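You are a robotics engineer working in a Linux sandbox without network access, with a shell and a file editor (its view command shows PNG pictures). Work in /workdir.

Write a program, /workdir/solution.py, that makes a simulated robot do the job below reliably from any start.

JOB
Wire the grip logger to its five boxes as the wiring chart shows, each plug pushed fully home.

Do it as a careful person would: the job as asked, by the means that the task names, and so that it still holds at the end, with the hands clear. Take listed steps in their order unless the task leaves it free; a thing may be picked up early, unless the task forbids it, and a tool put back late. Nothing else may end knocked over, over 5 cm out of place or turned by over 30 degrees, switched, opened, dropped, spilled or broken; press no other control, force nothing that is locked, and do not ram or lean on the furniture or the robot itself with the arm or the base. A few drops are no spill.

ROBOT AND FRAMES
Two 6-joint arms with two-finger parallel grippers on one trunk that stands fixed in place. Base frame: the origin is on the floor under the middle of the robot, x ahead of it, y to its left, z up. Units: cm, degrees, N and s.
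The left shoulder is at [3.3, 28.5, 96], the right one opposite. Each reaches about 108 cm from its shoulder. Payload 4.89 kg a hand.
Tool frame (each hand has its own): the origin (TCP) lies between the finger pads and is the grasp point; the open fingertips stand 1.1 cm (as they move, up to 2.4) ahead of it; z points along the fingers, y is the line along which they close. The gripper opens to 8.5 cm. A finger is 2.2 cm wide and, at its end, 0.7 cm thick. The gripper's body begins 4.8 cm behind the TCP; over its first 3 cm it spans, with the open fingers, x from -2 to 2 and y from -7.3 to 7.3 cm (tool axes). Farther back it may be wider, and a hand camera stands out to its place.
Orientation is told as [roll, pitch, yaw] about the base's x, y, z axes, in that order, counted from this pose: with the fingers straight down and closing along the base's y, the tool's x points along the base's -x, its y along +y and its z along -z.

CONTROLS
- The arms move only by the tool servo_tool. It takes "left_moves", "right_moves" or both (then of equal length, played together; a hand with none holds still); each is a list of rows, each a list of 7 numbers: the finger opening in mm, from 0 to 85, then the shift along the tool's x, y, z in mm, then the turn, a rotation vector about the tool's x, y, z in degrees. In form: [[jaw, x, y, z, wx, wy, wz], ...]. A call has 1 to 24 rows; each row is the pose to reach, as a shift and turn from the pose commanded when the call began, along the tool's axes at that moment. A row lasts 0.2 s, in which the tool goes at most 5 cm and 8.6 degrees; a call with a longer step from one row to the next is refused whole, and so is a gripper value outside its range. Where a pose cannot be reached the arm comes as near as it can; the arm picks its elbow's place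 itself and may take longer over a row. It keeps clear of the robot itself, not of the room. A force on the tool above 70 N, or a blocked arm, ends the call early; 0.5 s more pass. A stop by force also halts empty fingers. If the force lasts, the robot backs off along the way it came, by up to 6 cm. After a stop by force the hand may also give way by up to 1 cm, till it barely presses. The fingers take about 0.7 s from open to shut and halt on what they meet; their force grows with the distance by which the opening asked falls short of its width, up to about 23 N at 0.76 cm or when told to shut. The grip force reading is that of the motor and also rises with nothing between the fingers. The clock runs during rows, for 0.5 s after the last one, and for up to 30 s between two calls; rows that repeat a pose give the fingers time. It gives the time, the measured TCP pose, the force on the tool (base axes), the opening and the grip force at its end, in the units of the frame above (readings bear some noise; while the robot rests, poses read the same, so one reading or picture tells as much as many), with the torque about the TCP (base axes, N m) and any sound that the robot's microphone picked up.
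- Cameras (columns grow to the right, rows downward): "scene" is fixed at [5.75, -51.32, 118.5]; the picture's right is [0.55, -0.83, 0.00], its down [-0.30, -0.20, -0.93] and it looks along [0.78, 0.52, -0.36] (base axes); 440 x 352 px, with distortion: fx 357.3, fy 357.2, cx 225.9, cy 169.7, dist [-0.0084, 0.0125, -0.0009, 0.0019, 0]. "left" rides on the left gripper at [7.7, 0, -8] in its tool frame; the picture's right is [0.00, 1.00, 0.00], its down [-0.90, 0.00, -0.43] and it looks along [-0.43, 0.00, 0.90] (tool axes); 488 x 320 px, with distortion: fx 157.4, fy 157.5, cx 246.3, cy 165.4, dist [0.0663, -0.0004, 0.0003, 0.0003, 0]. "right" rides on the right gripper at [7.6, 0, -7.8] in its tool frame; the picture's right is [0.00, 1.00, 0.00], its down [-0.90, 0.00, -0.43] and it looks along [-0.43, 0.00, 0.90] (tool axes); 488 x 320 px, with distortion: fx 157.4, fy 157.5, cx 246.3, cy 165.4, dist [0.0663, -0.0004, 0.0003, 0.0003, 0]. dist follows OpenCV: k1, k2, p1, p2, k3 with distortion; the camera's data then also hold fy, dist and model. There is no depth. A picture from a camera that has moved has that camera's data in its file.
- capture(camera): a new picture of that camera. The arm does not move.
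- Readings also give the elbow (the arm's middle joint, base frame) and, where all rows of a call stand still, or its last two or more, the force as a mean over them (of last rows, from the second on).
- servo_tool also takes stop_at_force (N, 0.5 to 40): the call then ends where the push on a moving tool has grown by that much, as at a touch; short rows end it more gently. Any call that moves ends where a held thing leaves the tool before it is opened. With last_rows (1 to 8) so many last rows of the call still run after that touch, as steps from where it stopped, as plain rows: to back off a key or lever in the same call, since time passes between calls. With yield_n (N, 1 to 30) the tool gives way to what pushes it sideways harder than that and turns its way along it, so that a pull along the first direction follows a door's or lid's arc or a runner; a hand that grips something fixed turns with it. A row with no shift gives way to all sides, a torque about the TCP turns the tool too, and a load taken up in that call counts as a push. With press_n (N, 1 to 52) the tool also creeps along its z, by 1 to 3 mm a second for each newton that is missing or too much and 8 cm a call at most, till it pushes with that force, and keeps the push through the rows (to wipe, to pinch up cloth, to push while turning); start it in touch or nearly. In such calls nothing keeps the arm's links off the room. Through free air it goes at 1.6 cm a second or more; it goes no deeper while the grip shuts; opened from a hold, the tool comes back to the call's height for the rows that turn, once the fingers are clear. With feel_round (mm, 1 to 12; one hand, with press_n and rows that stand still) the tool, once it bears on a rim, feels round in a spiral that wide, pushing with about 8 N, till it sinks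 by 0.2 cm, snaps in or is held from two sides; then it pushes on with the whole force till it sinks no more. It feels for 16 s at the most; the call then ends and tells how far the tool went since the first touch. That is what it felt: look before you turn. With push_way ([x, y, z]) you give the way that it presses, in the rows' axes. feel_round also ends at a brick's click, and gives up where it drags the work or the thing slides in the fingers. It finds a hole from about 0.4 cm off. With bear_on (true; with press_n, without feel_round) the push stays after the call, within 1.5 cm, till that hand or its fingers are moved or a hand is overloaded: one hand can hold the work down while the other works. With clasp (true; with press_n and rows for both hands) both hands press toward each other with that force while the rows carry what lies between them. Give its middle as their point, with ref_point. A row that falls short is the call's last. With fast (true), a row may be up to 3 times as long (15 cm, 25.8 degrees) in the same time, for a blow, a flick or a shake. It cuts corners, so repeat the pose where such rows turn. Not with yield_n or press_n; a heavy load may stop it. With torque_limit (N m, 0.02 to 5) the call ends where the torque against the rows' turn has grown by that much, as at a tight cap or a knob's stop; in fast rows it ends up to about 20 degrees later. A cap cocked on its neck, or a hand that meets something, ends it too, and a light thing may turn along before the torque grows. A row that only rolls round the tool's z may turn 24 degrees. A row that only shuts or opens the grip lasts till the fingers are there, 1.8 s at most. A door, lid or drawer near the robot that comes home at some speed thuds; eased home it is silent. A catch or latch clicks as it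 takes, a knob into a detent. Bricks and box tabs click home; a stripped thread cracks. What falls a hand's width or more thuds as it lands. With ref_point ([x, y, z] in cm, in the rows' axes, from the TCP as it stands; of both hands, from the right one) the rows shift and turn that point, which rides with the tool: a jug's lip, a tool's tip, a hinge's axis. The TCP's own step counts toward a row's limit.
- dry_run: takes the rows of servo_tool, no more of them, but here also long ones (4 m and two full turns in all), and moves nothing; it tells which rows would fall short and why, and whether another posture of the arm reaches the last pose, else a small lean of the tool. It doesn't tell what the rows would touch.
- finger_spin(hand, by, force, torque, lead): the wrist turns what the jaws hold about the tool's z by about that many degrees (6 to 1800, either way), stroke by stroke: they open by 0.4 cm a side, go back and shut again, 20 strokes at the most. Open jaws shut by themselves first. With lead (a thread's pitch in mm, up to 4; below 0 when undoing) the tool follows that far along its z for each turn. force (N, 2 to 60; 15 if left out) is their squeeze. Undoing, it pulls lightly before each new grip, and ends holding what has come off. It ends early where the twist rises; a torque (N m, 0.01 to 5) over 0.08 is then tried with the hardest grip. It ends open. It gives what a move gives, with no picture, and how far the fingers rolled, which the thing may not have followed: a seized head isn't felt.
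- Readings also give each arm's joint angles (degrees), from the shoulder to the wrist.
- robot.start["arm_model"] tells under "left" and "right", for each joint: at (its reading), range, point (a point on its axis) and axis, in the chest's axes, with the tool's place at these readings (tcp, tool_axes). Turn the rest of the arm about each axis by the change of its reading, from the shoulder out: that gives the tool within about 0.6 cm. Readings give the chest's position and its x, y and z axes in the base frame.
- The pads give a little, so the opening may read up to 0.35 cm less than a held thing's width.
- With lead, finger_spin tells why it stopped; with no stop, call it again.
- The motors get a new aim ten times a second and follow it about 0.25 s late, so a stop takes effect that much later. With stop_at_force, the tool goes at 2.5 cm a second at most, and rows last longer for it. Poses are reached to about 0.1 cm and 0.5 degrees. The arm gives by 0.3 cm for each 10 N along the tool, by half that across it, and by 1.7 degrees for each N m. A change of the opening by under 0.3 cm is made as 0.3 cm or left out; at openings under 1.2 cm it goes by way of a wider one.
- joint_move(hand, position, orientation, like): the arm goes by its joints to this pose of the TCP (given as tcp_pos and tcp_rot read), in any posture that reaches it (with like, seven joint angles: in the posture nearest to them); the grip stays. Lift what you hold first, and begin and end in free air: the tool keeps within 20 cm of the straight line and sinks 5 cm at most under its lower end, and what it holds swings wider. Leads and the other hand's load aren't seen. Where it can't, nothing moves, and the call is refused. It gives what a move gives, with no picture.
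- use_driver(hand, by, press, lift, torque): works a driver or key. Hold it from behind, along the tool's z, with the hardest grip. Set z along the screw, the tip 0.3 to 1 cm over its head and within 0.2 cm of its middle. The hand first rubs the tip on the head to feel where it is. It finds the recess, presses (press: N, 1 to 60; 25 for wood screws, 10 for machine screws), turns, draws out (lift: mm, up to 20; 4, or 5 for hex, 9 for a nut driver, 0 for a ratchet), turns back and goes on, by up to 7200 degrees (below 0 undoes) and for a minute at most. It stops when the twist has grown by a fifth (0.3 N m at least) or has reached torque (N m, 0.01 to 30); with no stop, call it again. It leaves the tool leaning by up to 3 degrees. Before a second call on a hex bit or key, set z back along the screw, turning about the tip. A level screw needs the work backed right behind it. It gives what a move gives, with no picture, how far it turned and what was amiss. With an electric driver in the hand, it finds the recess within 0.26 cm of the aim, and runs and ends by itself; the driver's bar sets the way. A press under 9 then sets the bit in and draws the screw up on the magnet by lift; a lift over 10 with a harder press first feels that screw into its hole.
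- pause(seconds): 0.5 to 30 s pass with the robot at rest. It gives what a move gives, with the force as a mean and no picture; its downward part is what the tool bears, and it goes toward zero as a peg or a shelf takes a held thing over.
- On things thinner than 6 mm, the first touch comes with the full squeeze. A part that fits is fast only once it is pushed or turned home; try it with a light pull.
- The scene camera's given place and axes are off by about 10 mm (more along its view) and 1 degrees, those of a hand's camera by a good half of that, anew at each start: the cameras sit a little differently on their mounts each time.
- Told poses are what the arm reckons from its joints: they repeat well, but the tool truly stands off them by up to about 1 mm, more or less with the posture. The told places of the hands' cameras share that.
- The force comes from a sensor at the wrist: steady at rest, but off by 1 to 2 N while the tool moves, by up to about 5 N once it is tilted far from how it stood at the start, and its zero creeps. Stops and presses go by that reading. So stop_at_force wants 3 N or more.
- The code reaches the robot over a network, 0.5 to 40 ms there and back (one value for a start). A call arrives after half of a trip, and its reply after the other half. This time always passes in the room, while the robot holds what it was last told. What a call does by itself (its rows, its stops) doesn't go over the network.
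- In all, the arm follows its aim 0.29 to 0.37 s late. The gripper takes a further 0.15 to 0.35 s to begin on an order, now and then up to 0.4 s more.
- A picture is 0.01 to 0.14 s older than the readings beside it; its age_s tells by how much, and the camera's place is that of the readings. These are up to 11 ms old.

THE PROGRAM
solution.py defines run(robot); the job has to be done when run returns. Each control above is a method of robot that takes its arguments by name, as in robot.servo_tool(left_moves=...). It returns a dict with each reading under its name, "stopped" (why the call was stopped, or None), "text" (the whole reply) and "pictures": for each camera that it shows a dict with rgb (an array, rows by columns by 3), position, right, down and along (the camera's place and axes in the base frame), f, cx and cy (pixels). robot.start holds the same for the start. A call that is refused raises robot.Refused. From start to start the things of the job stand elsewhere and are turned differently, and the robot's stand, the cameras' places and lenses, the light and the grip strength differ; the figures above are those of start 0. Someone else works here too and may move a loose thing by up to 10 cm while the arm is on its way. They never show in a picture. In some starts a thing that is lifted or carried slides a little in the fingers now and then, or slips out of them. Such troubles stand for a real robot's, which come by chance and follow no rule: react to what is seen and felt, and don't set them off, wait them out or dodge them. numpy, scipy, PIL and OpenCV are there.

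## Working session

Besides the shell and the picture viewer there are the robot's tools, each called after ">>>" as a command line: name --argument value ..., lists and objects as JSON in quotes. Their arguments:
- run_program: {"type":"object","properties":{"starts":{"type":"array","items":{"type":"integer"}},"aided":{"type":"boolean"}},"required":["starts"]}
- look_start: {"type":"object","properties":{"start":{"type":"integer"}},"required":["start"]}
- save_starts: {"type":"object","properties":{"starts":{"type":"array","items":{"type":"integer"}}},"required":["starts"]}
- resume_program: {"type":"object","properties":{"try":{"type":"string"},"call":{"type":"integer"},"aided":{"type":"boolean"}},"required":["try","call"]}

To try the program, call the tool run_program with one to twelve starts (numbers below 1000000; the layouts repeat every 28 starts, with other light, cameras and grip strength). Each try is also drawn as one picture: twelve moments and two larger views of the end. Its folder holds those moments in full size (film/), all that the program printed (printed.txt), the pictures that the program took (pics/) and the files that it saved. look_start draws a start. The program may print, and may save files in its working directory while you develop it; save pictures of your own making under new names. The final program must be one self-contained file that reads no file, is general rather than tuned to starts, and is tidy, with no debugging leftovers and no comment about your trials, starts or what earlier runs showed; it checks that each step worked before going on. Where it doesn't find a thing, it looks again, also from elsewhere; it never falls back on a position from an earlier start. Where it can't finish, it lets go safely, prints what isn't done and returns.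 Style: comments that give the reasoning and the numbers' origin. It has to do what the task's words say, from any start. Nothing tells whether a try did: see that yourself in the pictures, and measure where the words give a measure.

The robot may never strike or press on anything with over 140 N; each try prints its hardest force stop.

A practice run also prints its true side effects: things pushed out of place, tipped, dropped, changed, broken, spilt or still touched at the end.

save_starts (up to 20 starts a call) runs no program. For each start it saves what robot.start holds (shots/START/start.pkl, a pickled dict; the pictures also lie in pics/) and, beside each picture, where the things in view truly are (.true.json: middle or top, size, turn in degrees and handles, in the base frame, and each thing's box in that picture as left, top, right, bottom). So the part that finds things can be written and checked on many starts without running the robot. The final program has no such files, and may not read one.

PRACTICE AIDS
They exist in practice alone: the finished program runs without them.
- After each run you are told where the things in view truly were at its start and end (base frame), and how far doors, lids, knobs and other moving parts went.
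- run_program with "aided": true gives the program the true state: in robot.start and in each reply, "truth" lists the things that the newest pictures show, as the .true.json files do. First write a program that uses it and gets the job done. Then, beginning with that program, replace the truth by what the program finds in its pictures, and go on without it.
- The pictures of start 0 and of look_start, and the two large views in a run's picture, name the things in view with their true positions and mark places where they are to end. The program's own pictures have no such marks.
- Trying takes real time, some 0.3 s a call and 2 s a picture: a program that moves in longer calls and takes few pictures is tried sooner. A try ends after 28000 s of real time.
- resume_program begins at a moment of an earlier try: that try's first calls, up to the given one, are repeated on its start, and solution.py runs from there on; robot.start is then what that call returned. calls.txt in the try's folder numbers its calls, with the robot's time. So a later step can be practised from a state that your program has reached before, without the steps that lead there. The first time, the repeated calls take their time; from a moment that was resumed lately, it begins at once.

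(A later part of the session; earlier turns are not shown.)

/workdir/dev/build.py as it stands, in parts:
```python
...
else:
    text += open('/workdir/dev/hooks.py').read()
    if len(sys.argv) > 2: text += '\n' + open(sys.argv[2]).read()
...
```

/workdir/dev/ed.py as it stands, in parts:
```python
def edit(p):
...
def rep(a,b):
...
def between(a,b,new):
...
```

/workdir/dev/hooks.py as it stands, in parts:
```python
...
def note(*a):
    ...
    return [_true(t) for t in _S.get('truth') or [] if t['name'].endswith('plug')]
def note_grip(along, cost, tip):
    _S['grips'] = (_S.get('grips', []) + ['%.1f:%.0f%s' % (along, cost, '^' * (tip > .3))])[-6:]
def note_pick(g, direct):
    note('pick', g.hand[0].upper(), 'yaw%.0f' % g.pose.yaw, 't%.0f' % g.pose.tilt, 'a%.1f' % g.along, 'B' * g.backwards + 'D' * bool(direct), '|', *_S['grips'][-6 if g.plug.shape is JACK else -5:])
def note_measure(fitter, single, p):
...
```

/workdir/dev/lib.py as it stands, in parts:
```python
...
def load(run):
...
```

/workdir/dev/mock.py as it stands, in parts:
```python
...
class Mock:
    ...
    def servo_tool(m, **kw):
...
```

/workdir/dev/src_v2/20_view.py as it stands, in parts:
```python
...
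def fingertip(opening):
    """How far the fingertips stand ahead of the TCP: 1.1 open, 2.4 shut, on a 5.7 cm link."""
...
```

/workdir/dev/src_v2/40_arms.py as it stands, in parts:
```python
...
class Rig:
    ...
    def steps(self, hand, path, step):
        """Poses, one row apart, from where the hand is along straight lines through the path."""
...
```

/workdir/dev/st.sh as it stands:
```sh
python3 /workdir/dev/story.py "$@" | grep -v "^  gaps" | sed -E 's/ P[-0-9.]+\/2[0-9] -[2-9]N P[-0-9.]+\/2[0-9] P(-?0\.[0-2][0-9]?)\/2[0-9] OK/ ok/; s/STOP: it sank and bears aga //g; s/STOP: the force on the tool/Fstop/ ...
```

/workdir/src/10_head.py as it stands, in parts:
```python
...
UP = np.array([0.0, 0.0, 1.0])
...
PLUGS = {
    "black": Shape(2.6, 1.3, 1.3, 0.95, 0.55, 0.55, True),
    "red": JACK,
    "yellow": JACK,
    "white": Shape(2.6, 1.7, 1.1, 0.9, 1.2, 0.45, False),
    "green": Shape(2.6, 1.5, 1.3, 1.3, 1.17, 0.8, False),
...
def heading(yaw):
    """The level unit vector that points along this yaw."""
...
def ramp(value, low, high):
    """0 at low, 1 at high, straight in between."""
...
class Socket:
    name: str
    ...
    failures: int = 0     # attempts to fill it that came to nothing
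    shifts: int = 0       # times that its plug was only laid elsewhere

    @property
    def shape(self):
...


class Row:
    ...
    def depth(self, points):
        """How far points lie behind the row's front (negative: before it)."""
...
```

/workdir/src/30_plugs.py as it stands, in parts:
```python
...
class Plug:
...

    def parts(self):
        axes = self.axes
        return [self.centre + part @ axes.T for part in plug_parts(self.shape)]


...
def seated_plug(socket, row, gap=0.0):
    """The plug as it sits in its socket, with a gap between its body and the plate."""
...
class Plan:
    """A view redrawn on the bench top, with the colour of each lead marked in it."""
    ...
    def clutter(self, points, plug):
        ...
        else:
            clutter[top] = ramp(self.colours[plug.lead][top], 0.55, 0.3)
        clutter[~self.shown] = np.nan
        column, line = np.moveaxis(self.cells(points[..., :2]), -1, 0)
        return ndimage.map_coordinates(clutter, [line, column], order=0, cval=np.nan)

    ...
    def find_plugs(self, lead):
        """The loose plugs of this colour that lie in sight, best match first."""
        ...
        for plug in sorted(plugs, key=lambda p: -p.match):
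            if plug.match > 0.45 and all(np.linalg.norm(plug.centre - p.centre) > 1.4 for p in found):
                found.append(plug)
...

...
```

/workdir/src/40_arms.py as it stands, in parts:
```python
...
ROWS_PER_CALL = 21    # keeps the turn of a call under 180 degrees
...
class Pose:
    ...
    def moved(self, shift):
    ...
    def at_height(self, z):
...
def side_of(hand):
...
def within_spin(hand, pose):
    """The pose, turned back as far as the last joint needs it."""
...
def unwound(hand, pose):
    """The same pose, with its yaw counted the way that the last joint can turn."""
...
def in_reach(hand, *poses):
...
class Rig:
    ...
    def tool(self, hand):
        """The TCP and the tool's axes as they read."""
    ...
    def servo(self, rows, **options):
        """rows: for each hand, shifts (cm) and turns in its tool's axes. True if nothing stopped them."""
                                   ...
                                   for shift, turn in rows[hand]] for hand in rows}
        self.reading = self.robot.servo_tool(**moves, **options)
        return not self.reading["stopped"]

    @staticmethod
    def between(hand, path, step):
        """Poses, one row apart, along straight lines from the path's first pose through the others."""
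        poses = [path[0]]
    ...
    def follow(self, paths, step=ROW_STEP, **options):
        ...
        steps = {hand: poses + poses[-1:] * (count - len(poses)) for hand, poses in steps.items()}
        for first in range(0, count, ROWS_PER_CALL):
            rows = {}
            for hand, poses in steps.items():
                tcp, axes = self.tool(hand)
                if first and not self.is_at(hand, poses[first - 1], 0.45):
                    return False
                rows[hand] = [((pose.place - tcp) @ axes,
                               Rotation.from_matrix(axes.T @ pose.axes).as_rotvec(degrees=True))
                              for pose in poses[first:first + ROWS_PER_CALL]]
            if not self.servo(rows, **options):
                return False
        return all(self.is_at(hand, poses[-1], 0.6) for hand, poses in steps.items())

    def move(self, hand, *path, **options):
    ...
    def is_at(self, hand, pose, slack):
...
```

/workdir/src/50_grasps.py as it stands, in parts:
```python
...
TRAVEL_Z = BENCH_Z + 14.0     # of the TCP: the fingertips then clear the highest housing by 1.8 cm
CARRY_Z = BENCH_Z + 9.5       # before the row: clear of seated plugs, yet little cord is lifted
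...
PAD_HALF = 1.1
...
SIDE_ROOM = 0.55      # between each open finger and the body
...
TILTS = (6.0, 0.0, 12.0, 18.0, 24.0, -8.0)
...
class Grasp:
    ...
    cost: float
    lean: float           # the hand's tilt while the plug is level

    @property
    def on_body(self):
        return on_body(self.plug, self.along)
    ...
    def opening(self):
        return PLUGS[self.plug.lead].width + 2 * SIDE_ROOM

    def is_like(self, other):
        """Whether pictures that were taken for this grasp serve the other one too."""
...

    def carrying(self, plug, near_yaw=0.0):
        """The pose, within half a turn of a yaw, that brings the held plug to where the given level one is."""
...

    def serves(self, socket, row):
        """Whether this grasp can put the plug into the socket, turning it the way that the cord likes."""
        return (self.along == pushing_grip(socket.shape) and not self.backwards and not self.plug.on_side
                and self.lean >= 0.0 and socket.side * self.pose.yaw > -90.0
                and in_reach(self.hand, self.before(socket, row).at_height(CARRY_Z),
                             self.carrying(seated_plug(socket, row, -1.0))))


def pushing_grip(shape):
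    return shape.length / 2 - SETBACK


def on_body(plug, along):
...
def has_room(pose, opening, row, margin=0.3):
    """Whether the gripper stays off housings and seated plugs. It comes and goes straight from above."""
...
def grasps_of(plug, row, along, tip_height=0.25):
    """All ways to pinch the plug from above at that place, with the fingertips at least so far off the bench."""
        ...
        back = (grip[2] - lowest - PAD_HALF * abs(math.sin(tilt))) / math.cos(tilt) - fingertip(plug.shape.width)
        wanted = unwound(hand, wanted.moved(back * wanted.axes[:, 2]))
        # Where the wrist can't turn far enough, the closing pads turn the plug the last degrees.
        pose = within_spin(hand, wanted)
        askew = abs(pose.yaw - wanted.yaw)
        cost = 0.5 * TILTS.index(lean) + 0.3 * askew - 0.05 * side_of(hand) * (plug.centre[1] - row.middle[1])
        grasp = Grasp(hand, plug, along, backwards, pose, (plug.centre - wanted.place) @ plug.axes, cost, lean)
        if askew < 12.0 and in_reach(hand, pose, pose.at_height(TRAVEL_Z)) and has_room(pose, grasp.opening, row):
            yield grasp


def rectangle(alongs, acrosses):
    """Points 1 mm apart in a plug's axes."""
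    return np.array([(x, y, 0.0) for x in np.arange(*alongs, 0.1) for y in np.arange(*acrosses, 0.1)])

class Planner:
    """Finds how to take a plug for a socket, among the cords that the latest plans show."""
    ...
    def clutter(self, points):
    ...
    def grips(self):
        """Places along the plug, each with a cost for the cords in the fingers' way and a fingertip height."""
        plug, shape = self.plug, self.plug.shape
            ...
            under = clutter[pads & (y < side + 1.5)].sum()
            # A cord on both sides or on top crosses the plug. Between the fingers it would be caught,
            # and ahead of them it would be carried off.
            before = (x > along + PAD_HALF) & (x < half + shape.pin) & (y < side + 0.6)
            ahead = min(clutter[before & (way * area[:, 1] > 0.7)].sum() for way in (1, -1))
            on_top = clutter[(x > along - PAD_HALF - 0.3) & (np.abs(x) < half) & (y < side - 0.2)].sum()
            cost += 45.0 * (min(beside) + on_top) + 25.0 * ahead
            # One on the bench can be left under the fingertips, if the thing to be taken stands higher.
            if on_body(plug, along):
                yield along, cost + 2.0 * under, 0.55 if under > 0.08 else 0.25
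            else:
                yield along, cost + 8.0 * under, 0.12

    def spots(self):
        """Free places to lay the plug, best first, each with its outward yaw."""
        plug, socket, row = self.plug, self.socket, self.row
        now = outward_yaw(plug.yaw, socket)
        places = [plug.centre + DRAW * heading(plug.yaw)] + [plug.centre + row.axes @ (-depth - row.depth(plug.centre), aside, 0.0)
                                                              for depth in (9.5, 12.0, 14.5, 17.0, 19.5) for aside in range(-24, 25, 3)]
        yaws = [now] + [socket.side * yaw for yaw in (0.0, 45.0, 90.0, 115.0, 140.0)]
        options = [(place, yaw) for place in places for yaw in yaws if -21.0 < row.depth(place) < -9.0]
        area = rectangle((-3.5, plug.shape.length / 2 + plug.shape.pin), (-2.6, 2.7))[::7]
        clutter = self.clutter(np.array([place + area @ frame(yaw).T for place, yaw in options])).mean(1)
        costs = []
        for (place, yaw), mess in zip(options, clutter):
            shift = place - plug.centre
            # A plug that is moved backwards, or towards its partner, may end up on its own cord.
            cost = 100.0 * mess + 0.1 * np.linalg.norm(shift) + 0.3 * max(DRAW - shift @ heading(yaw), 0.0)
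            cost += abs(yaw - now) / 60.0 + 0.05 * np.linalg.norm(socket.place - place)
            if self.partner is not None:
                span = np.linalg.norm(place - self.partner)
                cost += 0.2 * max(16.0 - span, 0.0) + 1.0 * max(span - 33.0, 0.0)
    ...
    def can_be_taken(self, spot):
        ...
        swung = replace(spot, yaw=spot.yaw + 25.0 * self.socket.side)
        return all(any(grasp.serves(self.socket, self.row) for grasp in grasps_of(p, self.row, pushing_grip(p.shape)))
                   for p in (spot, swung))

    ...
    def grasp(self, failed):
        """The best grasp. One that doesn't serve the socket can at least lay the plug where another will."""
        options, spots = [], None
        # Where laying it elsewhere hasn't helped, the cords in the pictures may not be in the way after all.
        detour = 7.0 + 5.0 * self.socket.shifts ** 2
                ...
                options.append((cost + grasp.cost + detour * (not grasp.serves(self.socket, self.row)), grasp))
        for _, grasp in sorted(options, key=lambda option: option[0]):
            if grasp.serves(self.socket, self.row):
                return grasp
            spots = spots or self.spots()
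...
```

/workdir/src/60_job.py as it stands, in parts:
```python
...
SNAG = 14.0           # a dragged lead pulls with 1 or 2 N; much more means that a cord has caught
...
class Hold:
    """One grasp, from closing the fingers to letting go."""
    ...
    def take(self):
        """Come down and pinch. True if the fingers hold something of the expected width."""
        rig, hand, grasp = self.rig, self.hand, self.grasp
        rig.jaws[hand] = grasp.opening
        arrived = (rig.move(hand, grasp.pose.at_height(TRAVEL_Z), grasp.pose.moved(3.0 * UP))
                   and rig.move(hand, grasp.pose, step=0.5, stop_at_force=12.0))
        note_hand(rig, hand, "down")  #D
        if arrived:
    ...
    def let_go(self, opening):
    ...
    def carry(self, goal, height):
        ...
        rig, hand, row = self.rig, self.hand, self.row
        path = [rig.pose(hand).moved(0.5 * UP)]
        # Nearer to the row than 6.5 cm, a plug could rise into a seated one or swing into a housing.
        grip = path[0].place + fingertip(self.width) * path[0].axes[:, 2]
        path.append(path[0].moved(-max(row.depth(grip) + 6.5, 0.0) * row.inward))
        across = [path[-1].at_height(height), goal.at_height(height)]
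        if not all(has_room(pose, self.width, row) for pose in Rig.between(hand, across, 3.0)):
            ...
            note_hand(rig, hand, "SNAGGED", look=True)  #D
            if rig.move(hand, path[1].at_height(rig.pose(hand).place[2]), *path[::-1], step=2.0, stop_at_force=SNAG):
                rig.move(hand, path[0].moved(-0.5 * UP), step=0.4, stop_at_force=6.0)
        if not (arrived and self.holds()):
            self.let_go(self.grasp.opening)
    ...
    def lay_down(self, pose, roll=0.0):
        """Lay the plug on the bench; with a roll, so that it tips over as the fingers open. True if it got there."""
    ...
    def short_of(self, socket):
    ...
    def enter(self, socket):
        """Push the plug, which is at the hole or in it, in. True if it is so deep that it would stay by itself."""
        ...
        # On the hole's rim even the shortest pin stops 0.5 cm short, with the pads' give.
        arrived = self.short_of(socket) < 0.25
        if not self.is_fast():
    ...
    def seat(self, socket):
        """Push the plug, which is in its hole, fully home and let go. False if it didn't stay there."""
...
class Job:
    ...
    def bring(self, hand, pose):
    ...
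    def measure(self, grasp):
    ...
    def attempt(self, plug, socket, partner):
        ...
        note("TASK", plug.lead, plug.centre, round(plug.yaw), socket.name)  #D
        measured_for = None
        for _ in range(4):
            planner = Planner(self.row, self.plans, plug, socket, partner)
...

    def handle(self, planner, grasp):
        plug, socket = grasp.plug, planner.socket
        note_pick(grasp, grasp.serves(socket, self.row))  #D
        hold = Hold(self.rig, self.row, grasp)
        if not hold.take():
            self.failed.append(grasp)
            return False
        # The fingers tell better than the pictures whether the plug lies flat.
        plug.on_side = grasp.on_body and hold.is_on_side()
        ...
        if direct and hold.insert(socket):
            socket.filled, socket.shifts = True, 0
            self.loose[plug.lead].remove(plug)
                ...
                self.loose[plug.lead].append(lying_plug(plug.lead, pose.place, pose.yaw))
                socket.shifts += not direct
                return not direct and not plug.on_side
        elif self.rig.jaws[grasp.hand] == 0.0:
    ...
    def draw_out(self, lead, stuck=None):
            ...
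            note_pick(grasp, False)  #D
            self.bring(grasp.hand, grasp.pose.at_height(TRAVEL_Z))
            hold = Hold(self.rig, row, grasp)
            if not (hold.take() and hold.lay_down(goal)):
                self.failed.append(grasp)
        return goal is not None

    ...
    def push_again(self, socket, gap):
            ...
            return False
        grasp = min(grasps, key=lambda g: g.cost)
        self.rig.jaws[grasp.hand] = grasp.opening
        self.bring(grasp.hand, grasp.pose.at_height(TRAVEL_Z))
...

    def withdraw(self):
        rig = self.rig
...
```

View /workdir/view/a.png

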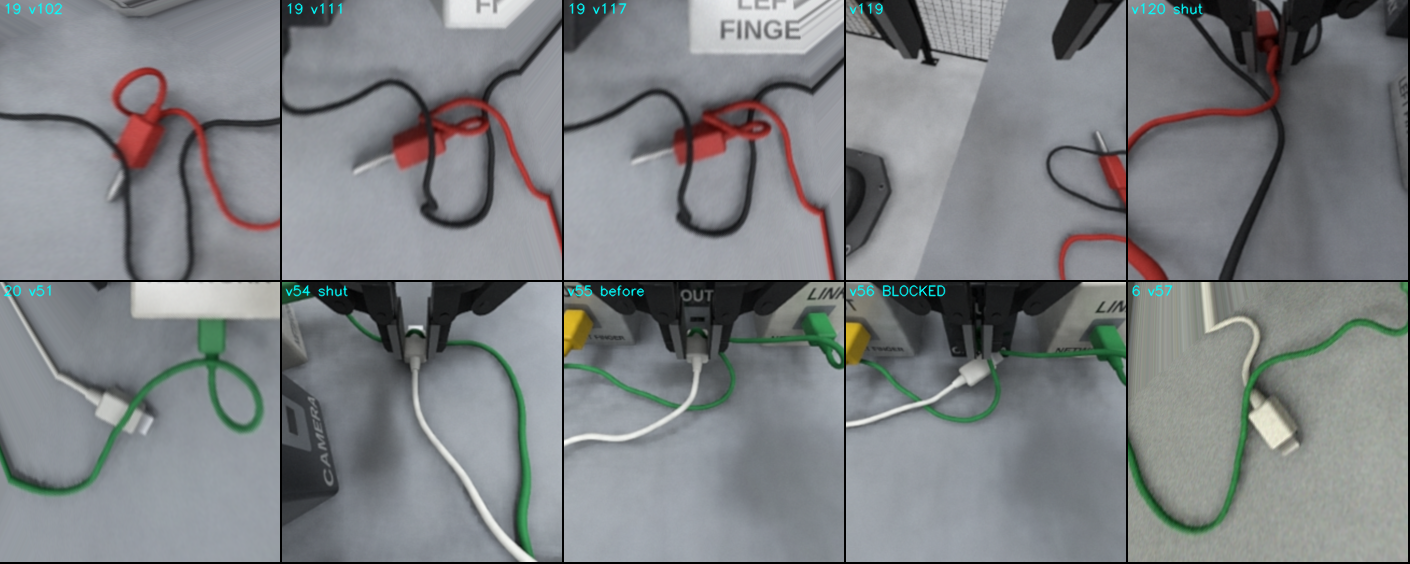

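```bash
cd /workdir; export OMP_NUM_THREADS=1 OPENBLAS_NUM_THREADS=1; python3 - <<'E'
exec(open('dev/ed.py').read())
edit('src/30_plugs.py')
rep('''        else:
            clutter[top] = ramp(self.colours[plug.lead][top], 0.55, 0.3)
''','''        elif top.any():
            own = np.median(self.tint[top], axis=0)
            clutter[top] = ramp(np.linalg.norm(self.tint[top] - own, axis=1) / np.linalg.norm(own), 0.22, 0.4)
''')
rep("all(np.linalg.norm(plug.centre - p.centre) > 1.4 for p in found)","not any(better.overlaps(plug) for better in found)")
rep('''    def parts(self):
        axes = self.axes
''','''    def overlaps(self, other):
        """Whether the other one's middle is so near that two bodies couldn't lie there."""
        along, across, _ = (other.centre - self.centre) @ self.axes
        return abs(along) < self.shape.length and abs(across) < 1.2

    def parts(self):
        axes = self.axes
''')

edit('src/40_arms.py')
between("        for first in range(0, count, ROWS_PER_CALL):","            if not self.servo(rows","""        for first in range(0, count, ROWS_PER_CALL):
            rows = {}
            for hand, poses in steps.items():
                tcp, axes = self.tool(hand)
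                if first and not self.is_at(hand, poses[first - 1], 1.0):
                    return False
                # A further call repeats the last pose, in case the hand hasn't quite got there.
                rows[hand] = [((pose.place - tcp) @ axes,
                               Rotation.from_matrix(axes.T @ pose.axes).as_rotvec(degrees=True))
                              for pose in poses[max(first - 1, 0):first + ROWS_PER_CALL]]
""")
rep('''        self.reading = self.robot.servo_tool(**moves, **options)
''','''        try:
            self.reading = self.robot.servo_tool(**moves, **options)
        except self.robot.Refused:
            note("REFUSED")  #D
            return False
''')

edit('src/50_grasps.py')
rep('''    lean: float           # the hand's tilt while the plug is level
''','''    lean: float           # the hand's tilt while the plug is level
    askew: float          # by how much the closing pads have to turn the plug
    back_out: float = 0.0     # how far the plug is first drawn back, from under a cord
''')
rep("        return PLUGS[self.plug.lead].width + 2 * SIDE_ROOM\n","        return PLUGS[self.plug.lead].width + 2 * SIDE_ROOM + PAD_HALF * math.tan(math.radians(self.askew))\n")
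between("    def is_like(self, other):","    def carrying(self","")
between("    def serves(self, socket, row):","def pushing_grip",'''    def serves(self, socket, row):
        """Whether this grasp can put the plug into the socket."""
        return (self.along == pushing_grip(socket.shape) and not self.backwards and not self.plug.on_side
                and self.lean >= 0.0 and in_reach(self.hand, self.before(socket, row).at_height(CARRY_Z),
                                                  self.carrying(seated_plug(socket, row, -1.0))))

    def turns_outward(self, socket):
        """Whether the wrist turns the plug towards the socket the way that the cord likes."""
        return socket.side * self.pose.yaw > -90.0


''')
between("        wanted = unwound(hand, wanted.moved(back","def rectangle(",'''        wanted = unwound(hand, wanted.moved(back * wanted.axes[:, 2]))
        offset = (plug.centre - wanted.place) @ plug.axes
        # Where the wrist can't turn far enough, either way, the closing pads turn the plug the last degrees.
        for yaw in (wanted.yaw, wanted.yaw - math.copysign(360.0, wanted.yaw)):
            pose = within_spin(hand, replace(wanted, yaw=yaw))
            askew = abs(pose.yaw - yaw)
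            cost = 0.5 * TILTS.index(lean) + 0.3 * askew - 0.05 * side_of(hand) * (plug.centre[1] - row.middle[1])
            grasp = Grasp(hand, plug, along, backwards, pose, offset, cost, lean, askew)
            if askew < 16.0 and in_reach(hand, pose, pose.at_height(TRAVEL_Z)) and has_room(pose, grasp.opening, row):
                yield grasp


''')
rep('''"""Places along the plug, each with a cost for the cords in the fingers' way and a fingertip height."""''',
    '''"""Places along the plug, each with a fingertip height and costs for the cords at the fingers and ahead."""''')
between("            # A cord on both sides or on top crosses","    def spots(self):",'''            # A cord on both sides or on top crosses the plug. Between the fingers it would be caught,
            # and ahead of them it would be carried off.
            before = (x > along + PAD_HALF) & (x < half + shape.pin) & (y < side + 0.6)
            top = (np.abs(x) < half) & (y < side - 0.2)
            caught = min(beside) + clutter[top & (np.abs(x - along) < PAD_HALF + 0.3)].sum()
            ahead = min(clutter[before & (way * area[:, 1] > 0.7)].sum() for way in (1, -1)) + clutter[top & before].sum()
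            # One on the bench can be left under the fingertips, if the thing to be taken stands higher.
            if on_body(plug, along):
                yield along, 0.55 if under > 0.08 else 0.25, cost + 45.0 * caught + 2.0 * under, 25.0 * ahead
            else:
                yield along, 0.12, cost + 45.0 * caught + 8.0 * under, 25.0 * ahead

''')
rep('''            if self.partner is not None:
''','''            # Where it was laid before, it hasn't stayed or couldn't be taken.
            cost += sum(max(8.0 - np.linalg.norm((place - old)[:2]), 0.0) for old in socket.spots)
            if self.partner is not None:
''')
rep('''        return all(any(grasp.serves(self.socket, self.row) for grasp in grasps_of(p, self.row, pushing_grip(p.shape)))
                   for p in (spot, swung))''','''        return all(any(grasp.serves(self.socket, self.row) and grasp.turns_outward(self.socket) and grasp.askew < 8.0
                       for grasp in grasps_of(plug, self.row, pushing_grip(plug.shape))) for plug in (spot, swung))''')
between("        options, spots = [], None\n","        for _, grasp in sorted(options",'''        plug, socket, row = self.plug, self.socket, self.row
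        options, spots = [], None
        # Once laying it elsewhere hasn't helped, a twist in the cord or a doubtful grip is the lesser evil.
        detour = 7.0 + 5.0 * len(socket.spots) ** 2
        for along, tip_height, cost, ahead in self.grips():
            # What spoilt a grasp here is likely to spoil one whose pads cover much the same place.
            cost += 12.0 * sum(ramp(abs(f.along - along), 2 * PAD_HALF, 0.0) for f in failed
                               if np.linalg.norm(f.plug.centre - plug.centre) < 1.5)
            note_grip(along, cost, tip_height, ahead)  #D
            for grasp in grasps_of(plug, row, along, tip_height):
                back_out = plug.shape.length / 2 + plug.shape.pin - along + 0.5
                if ahead > 3.0 and has_room(grasp.pose.moved(-back_out * heading(plug.yaw)), grasp.opening, row):
                    grasp.back_out = back_out
                way = 10.0 * (not grasp.turns_outward(socket)) if grasp.serves(socket, row) else detour
                options.append((cost + grasp.cost + way + ahead * (0.25 if grasp.back_out else 1.0), grasp))
''')
rep("            if grasp.serves(self.socket, self.row):\n                return grasp","            if grasp.serves(socket, row):\n                return grasp")

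edit('src/10_head.py')
rep("    shifts: int = 0       # times that its plug was only laid elsewhere\n","    spots: tuple = ()     # where its plug has been laid down on the way\n")

edit('src/60_job.py')
rep("socket.filled, socket.shifts = True, 0","socket.filled, socket.spots = True, ()")
rep("                socket.shifts += not direct\n","                socket.spots += (pose.place,)\n")
rep('''        path = [rig.pose(hand).moved(0.5 * UP)]
        # Nearer to the row than 6.5 cm, a plug could rise into a seated one or swing into a housing.
        grip = path[0].place + fingertip(self.width) * path[0].axes[:, 2]
        path.append(path[0].moved(-max(row.depth(grip) + 6.5, 0.0) * row.inward))
''','''        start = rig.pose(hand)
        path = [start.moved(0.4 * UP)]
        if self.grasp.back_out:
            path.append(path[-1].moved(-self.grasp.back_out * heading(self.grasp.plug.yaw)))
            self.grasp.back_out = 0.0
        # Nearer to the row than 6.5 cm, a plug could rise into a seated one or swing into a housing.
        grip = path[-1].place + fingertip(self.width) * start.axes[:, 2]
        if row.depth(grip) > -6.5:
            path.append(path[-1].moved((2.0 * (len(path) > 1)) * UP))
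            path.append(path[-1].moved(-(row.depth(grip) + 6.5) * row.inward))
''')
rep('''            if rig.move(hand, path[1].at_height(rig.pose(hand).place[2]), *path[::-1], step=2.0, stop_at_force=SNAG):
                rig.move(hand, path[0].moved(-0.5 * UP), step=0.4, stop_at_force=6.0)
''','''            if rig.move(hand, path[-1].at_height(rig.pose(hand).place[2]), *path[::-1], step=2.0, stop_at_force=SNAG):
                rig.move(hand, start, step=0.4, stop_at_force=6.0)
''')
rep("arrived = self.short_of(socket) < 0.25","arrived = abs(self.short_of(socket)) < 0.25")
between("        measured_for = None\n","    def handle(self",'''        measured = False
        for _ in range(4):
            planner = Planner(self.row, self.plans, plug, socket, partner)
            grasp = planner.grasp(self.failed)
            if grasp is None:
                note("NOGRASP")  #D
                self.draw_out(plug.lead, plug.centre)
                return False
            if measured:
                return self.handle(planner, grasp)
            plug = self.measure(grasp)
            if plug is None:
                break
            # The views were from above it and from its sides only if it lay about as expected.
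            measured = (np.linalg.norm(plug.centre - grasp.plug.centre) < 4.0
                        and abs(heading(plug.yaw) @ heading(grasp.plug.yaw)) > 0.8)
        note("UNSURE")  #D
        return False

    def reach_for(self, grasp):
        """A hold of what the grasp aims at; None if the fingers didn't get it."""
        self.rig.jaws[grasp.hand] = grasp.opening
        hold = Hold(self.rig, self.row, grasp)
        if self.bring(grasp.hand, grasp.pose.at_height(TRAVEL_Z)) and hold.take():
            return hold
        self.failed.append(grasp)
        return None

''')
rep('''        hold = Hold(self.rig, self.row, grasp)
        if not hold.take():
            self.failed.append(grasp)
            return False
        # The fingers''','''        hold = self.reach_for(grasp)
        if hold is None:
            return False
        # The fingers''')
rep('''            self.bring(grasp.hand, grasp.pose.at_height(TRAVEL_Z))
            hold = Hold(self.rig, row, grasp)
            if not (hold.take() and hold.lay_down(goal)):
                self.failed.append(grasp)
''','''            hold = self.reach_for(grasp)
            if hold and not hold.lay_down(goal):
                self.failed.append(grasp)
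''')
between('''        grasp = min(grasps, key=lambda g: g.cost)
        self.rig.jaws''',"    def withdraw",'''        hold = self.reach_for(min(grasps, key=lambda g: g.cost))
        if hold is None:
            return False
        if hold.enter(socket):
            return hold.seat(socket)
        hold.let_go(hold.grasp.opening)
        return False

''')
rep('''        rig.jaws[hand] = grasp.opening
        arrived = (rig.move(hand, grasp.pose.at_height(TRAVEL_Z), grasp.pose.moved(3.0 * UP))
                   and rig.move(hand, grasp.pose, step=0.5, stop_at_force=12.0))
''','''        arrived = (rig.move(hand, grasp.pose.moved(4.0 * UP))
                   and rig.move(hand, grasp.pose, step=0.5, stop_at_force=12.0))
''')
edit('dev/hooks.py')
rep("def note_grip(along, cost, tip):","def note_grip(along, cost, tip, ahead):")
rep("['%.1f:%.0f%s' % (along, cost, '^' * (tip > .3))]","['%.1f:%.0f%s' % (along, cost, '^' * (tip > .3)) + ('+%.0f' % ahead if ahead > 2 else '')]")
rep("'B' * g.backwards + 'D' * bool(direct)","'B' * g.backwards + 'D' * bool(direct) + 'O' * bool(g.back_out) + ('/%.0f' % g.askew if g.askew > 3 else '')")
edit(None)
E
cat > dev/t9.py <<'E'
exec(open('/workdir/dev/lib.py').read())
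note_grip=lambda *a:None
def case(run,i,lead,xy):
    V,row=load(run); v=V[i]
    for s in row.sockets: s.filled=any(q.lead==s.lead and np.linalg.norm(q.centre-s.place)<2.6 and q.centre[2]>77 for q in v.truth)
    P=Plan(v,row); F=P.find_plugs(lead); p=min(F,key=lambda p:np.linalg.norm(p.centre[:2]-xy))
    so=min([s for s in row.sockets if s.lead==lead and not s.filled],key=lambda s:abs(s.place[1]-xy[1]))
    pl=Planner(row,[P],p,so,None); g=pl.grasp([])
    print(run,i,len(F),' '.join('%.1f:%.0f+%.0f'%(a,c,h) for a,t,c,h in pl.grips()),'->',g and (g.along,g.back_out,g.hand,round(g.pose.yaw),g.serves(so,row)))
for c in (('012_start19',102,'red',(78,19)),('012_start19',111,'red',(77,21)),('012_start19',117,'red',(78,20)),('012_start20',51,'white',(78,-26)),('012_start6',57,'white',(75,-31)),('012_start3',39,'yellow',(77,-7)),('012_start8',45,'yellow',(76,-13)),('012_start15',67,'white',(68,-30)),('012_start9',21,'green',(70,-12)),('012_start9',39,'yellow',(79,6)),('012_start9',51,'white',(70,-28)),('012_start20',87,'red',(70,40))): case(*c)
E
python3 dev/t9.py; python3 dev/build.py dev; timeout 200 python3 dev/mock.py 8; cp /tmp/mock/dev.txt runs/mock/; sh dev/st.sh mock
```

```text
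012_start19 102 1 -0.4:0+5 0.5:3+0 1.5:4+0 -1.8:5+5 -3.0:18+6 2.9:5+0 -> (-0.3999999999999999, 0.0, 'left', 155, True)
012_start19 111 1 -0.4:14+0 0.5:7+0 1.5:2+0 -1.8:26+1 -3.0:41+6 2.9:3+0 -> (1.5, 0.0, 'left', 110, False)
012_start19 117 1 -0.4:15+3 0.5:16+0 1.5:16+0 -1.8:6+6 -3.0:54+8 2.9:3+0 -> (2.9, 0.0, 'left', 103, False)
012_start20 51 1 -0.6:1+0 0.5:5+0 1.3:6+0 -1.6:3+0 -2.8:5+0 -> (-0.5999999999999999, 0.0, 'right', -115, False)
012_start6 57 1 -0.6:3+0 0.5:2+0 1.3:2+0 -1.6:13+0 -2.8:36+0 -> (-0.5999999999999999, 0.0, 'right', -144, True)
012_start3 39 2 -0.4:0+0 0.5:1+0 1.5:2+0 -1.8:3+0 -3.0:45+0 2.9:3+0 -> (-0.3999999999999999, 0.0, 'right', -155, True)
012_start8 45 2 -0.4:0+0 0.5:1+0 1.5:2+0 -1.8:3+0 -3.0:10+0 2.9:3+0 -> (-0.3999999999999999, 0.0, 'right', 0, False)
012_start15 67 2 -0.6:0+0 0.5:1+0 1.3:2+0 -1.6:3+0 -2.8:8+0 -> (-0.5999999999999999, 0.0, 'right', -173, False)
012_start9 21 1 -0.6:0+0 0.5:1+0 1.3:2+0 -1.6:3+0 -2.8:6+0 -> (-0.5999999999999999, 0.0, 'right', 137, True)
012_start9 39 1 -0.4:0+0 0.5:1+0 1.5:2+0 -1.8:3+0 -3.0:9+0 2.9:3+0 -> (-0.3999999999999999, 0.0, 'left', 126, True)
012_start9 51 1 -0.6:0+0 0.5:1+0 1.3:2+0 -1.6:3+0 -2.8:5+0 -> (-0.5999999999999999, 0.0, 'right', -173, True)
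012_start20 87 1 -0.4:0+0 0.5:1+0 1.5:2+0 -1.8:3+0 -3.0:6+0 2.9:3+0 -> (-0.3999999999999999, 0.0, 'left', 108, True)
1649 lines
All ten plugs are home.
clock 516.9000000000013 calls 443 views 109
== mock
26 c23 g(75,-27) -147 NETWORK: v16 R -147 a-0.6 D w1.5 b ok
62 c54 g(69,-17) -147 NET: v22 R 33 a-0.6 B w1.5 lay(67,-14,-40)
82 c72 g(67,-14) 140 NET: v28 R 140 a-0.6 D w1.5 b ok
117 c103 y(81,-11) -177 RIGHT F: v34 R 3 a0.5 B w1.5 lay(76,-17,40)
135 c121 y(77,-17) -140 RIGHT F: v40 R -140 a-0.4 D w1.5 b ok
174 c154 y(80,1) -176 CH B: v46 R 184 a-0.4 D w1.5 b ok
216 c188 w(70,-37) -176 VIDEO: v52 R 4 a-0.6 B w1.7 lay(70,-31,-40)
234 c206 w(70,-31) 140 VIDEO: v58 R 140 a-0.6 D w1.7 b ok
270 c237 w(70,-48) -176 CAMERA: v64 R -176 a-0.6 D w1.7 b ok
311 c269 b(76,18) -151 POWER: v70 L -151 a-0.6 D w1.3 b ok
347 c300 b(69,27) -149 SUPPLY: v76 L 31 a-0.6 B w1.3 lay(70,30,-40)
366 c318 b(70,30) 140 SUPPLY: v82 L 140 a-0.6 D w1.3 b ok
401 c349 r(81,33) -170 CH A: v88 L 10 t12 a0.5 B w1.5 lay(76,27,40)
420 c367 r(77,27) -140 CH A: v94 L -140 a-0.4 D w1.5 b ok
459 c400 r(79,45) -170 LEFT F: v100 L 186 a-0.4 D/4 w1.5 b ok
```

```bash
cd /workdir && ls src dev runs | head -100 && wc -l src/*.py solution.py
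```

```text
dev:
base.py
bench.py
bench_rep.py
brief.py
build.py
cal0.pkl
cal15.pkl
cal22.pkl
cal23.pkl
cal26.pkl
cal4.pkl
ed.py
geo.py
hooks.py
lay.py
lib.py
mock.py
mont.py
pitch0.py
pl.py
show.py
src_v1
src_v2
st.sh
story.py
t1.py
t2.py
t3.py
t4.py
t5.py
t6.py
t7.py
t8.py
t9.py
x_push.py

runs:
002_start1
004_start0
005_start0
006_start0
006_start15
006_start22
006_start23
006_start26
006_start4
007_start0
008_start0
008_start1
008_start2
008_start3
009_start0
009_start1
009_start2
009_start3
010_start1
011_start0
011_start1
011_start2
011_start5
012_start15
012_start19
012_start20
012_start3
012_start5
012_start6
012_start8
012_start9
mock

src:
10_head.py
20_view.py
30_plugs.py
40_arms.py
50_grasps.py
60_job.py
   146 src/10_head.py
   186 src/20_view.py
   329 src/30_plugs.py
   184 src/40_arms.py
   212 src/50_grasps.py
   508 src/60_job.py
  1649 solution.py
  3214 total
```

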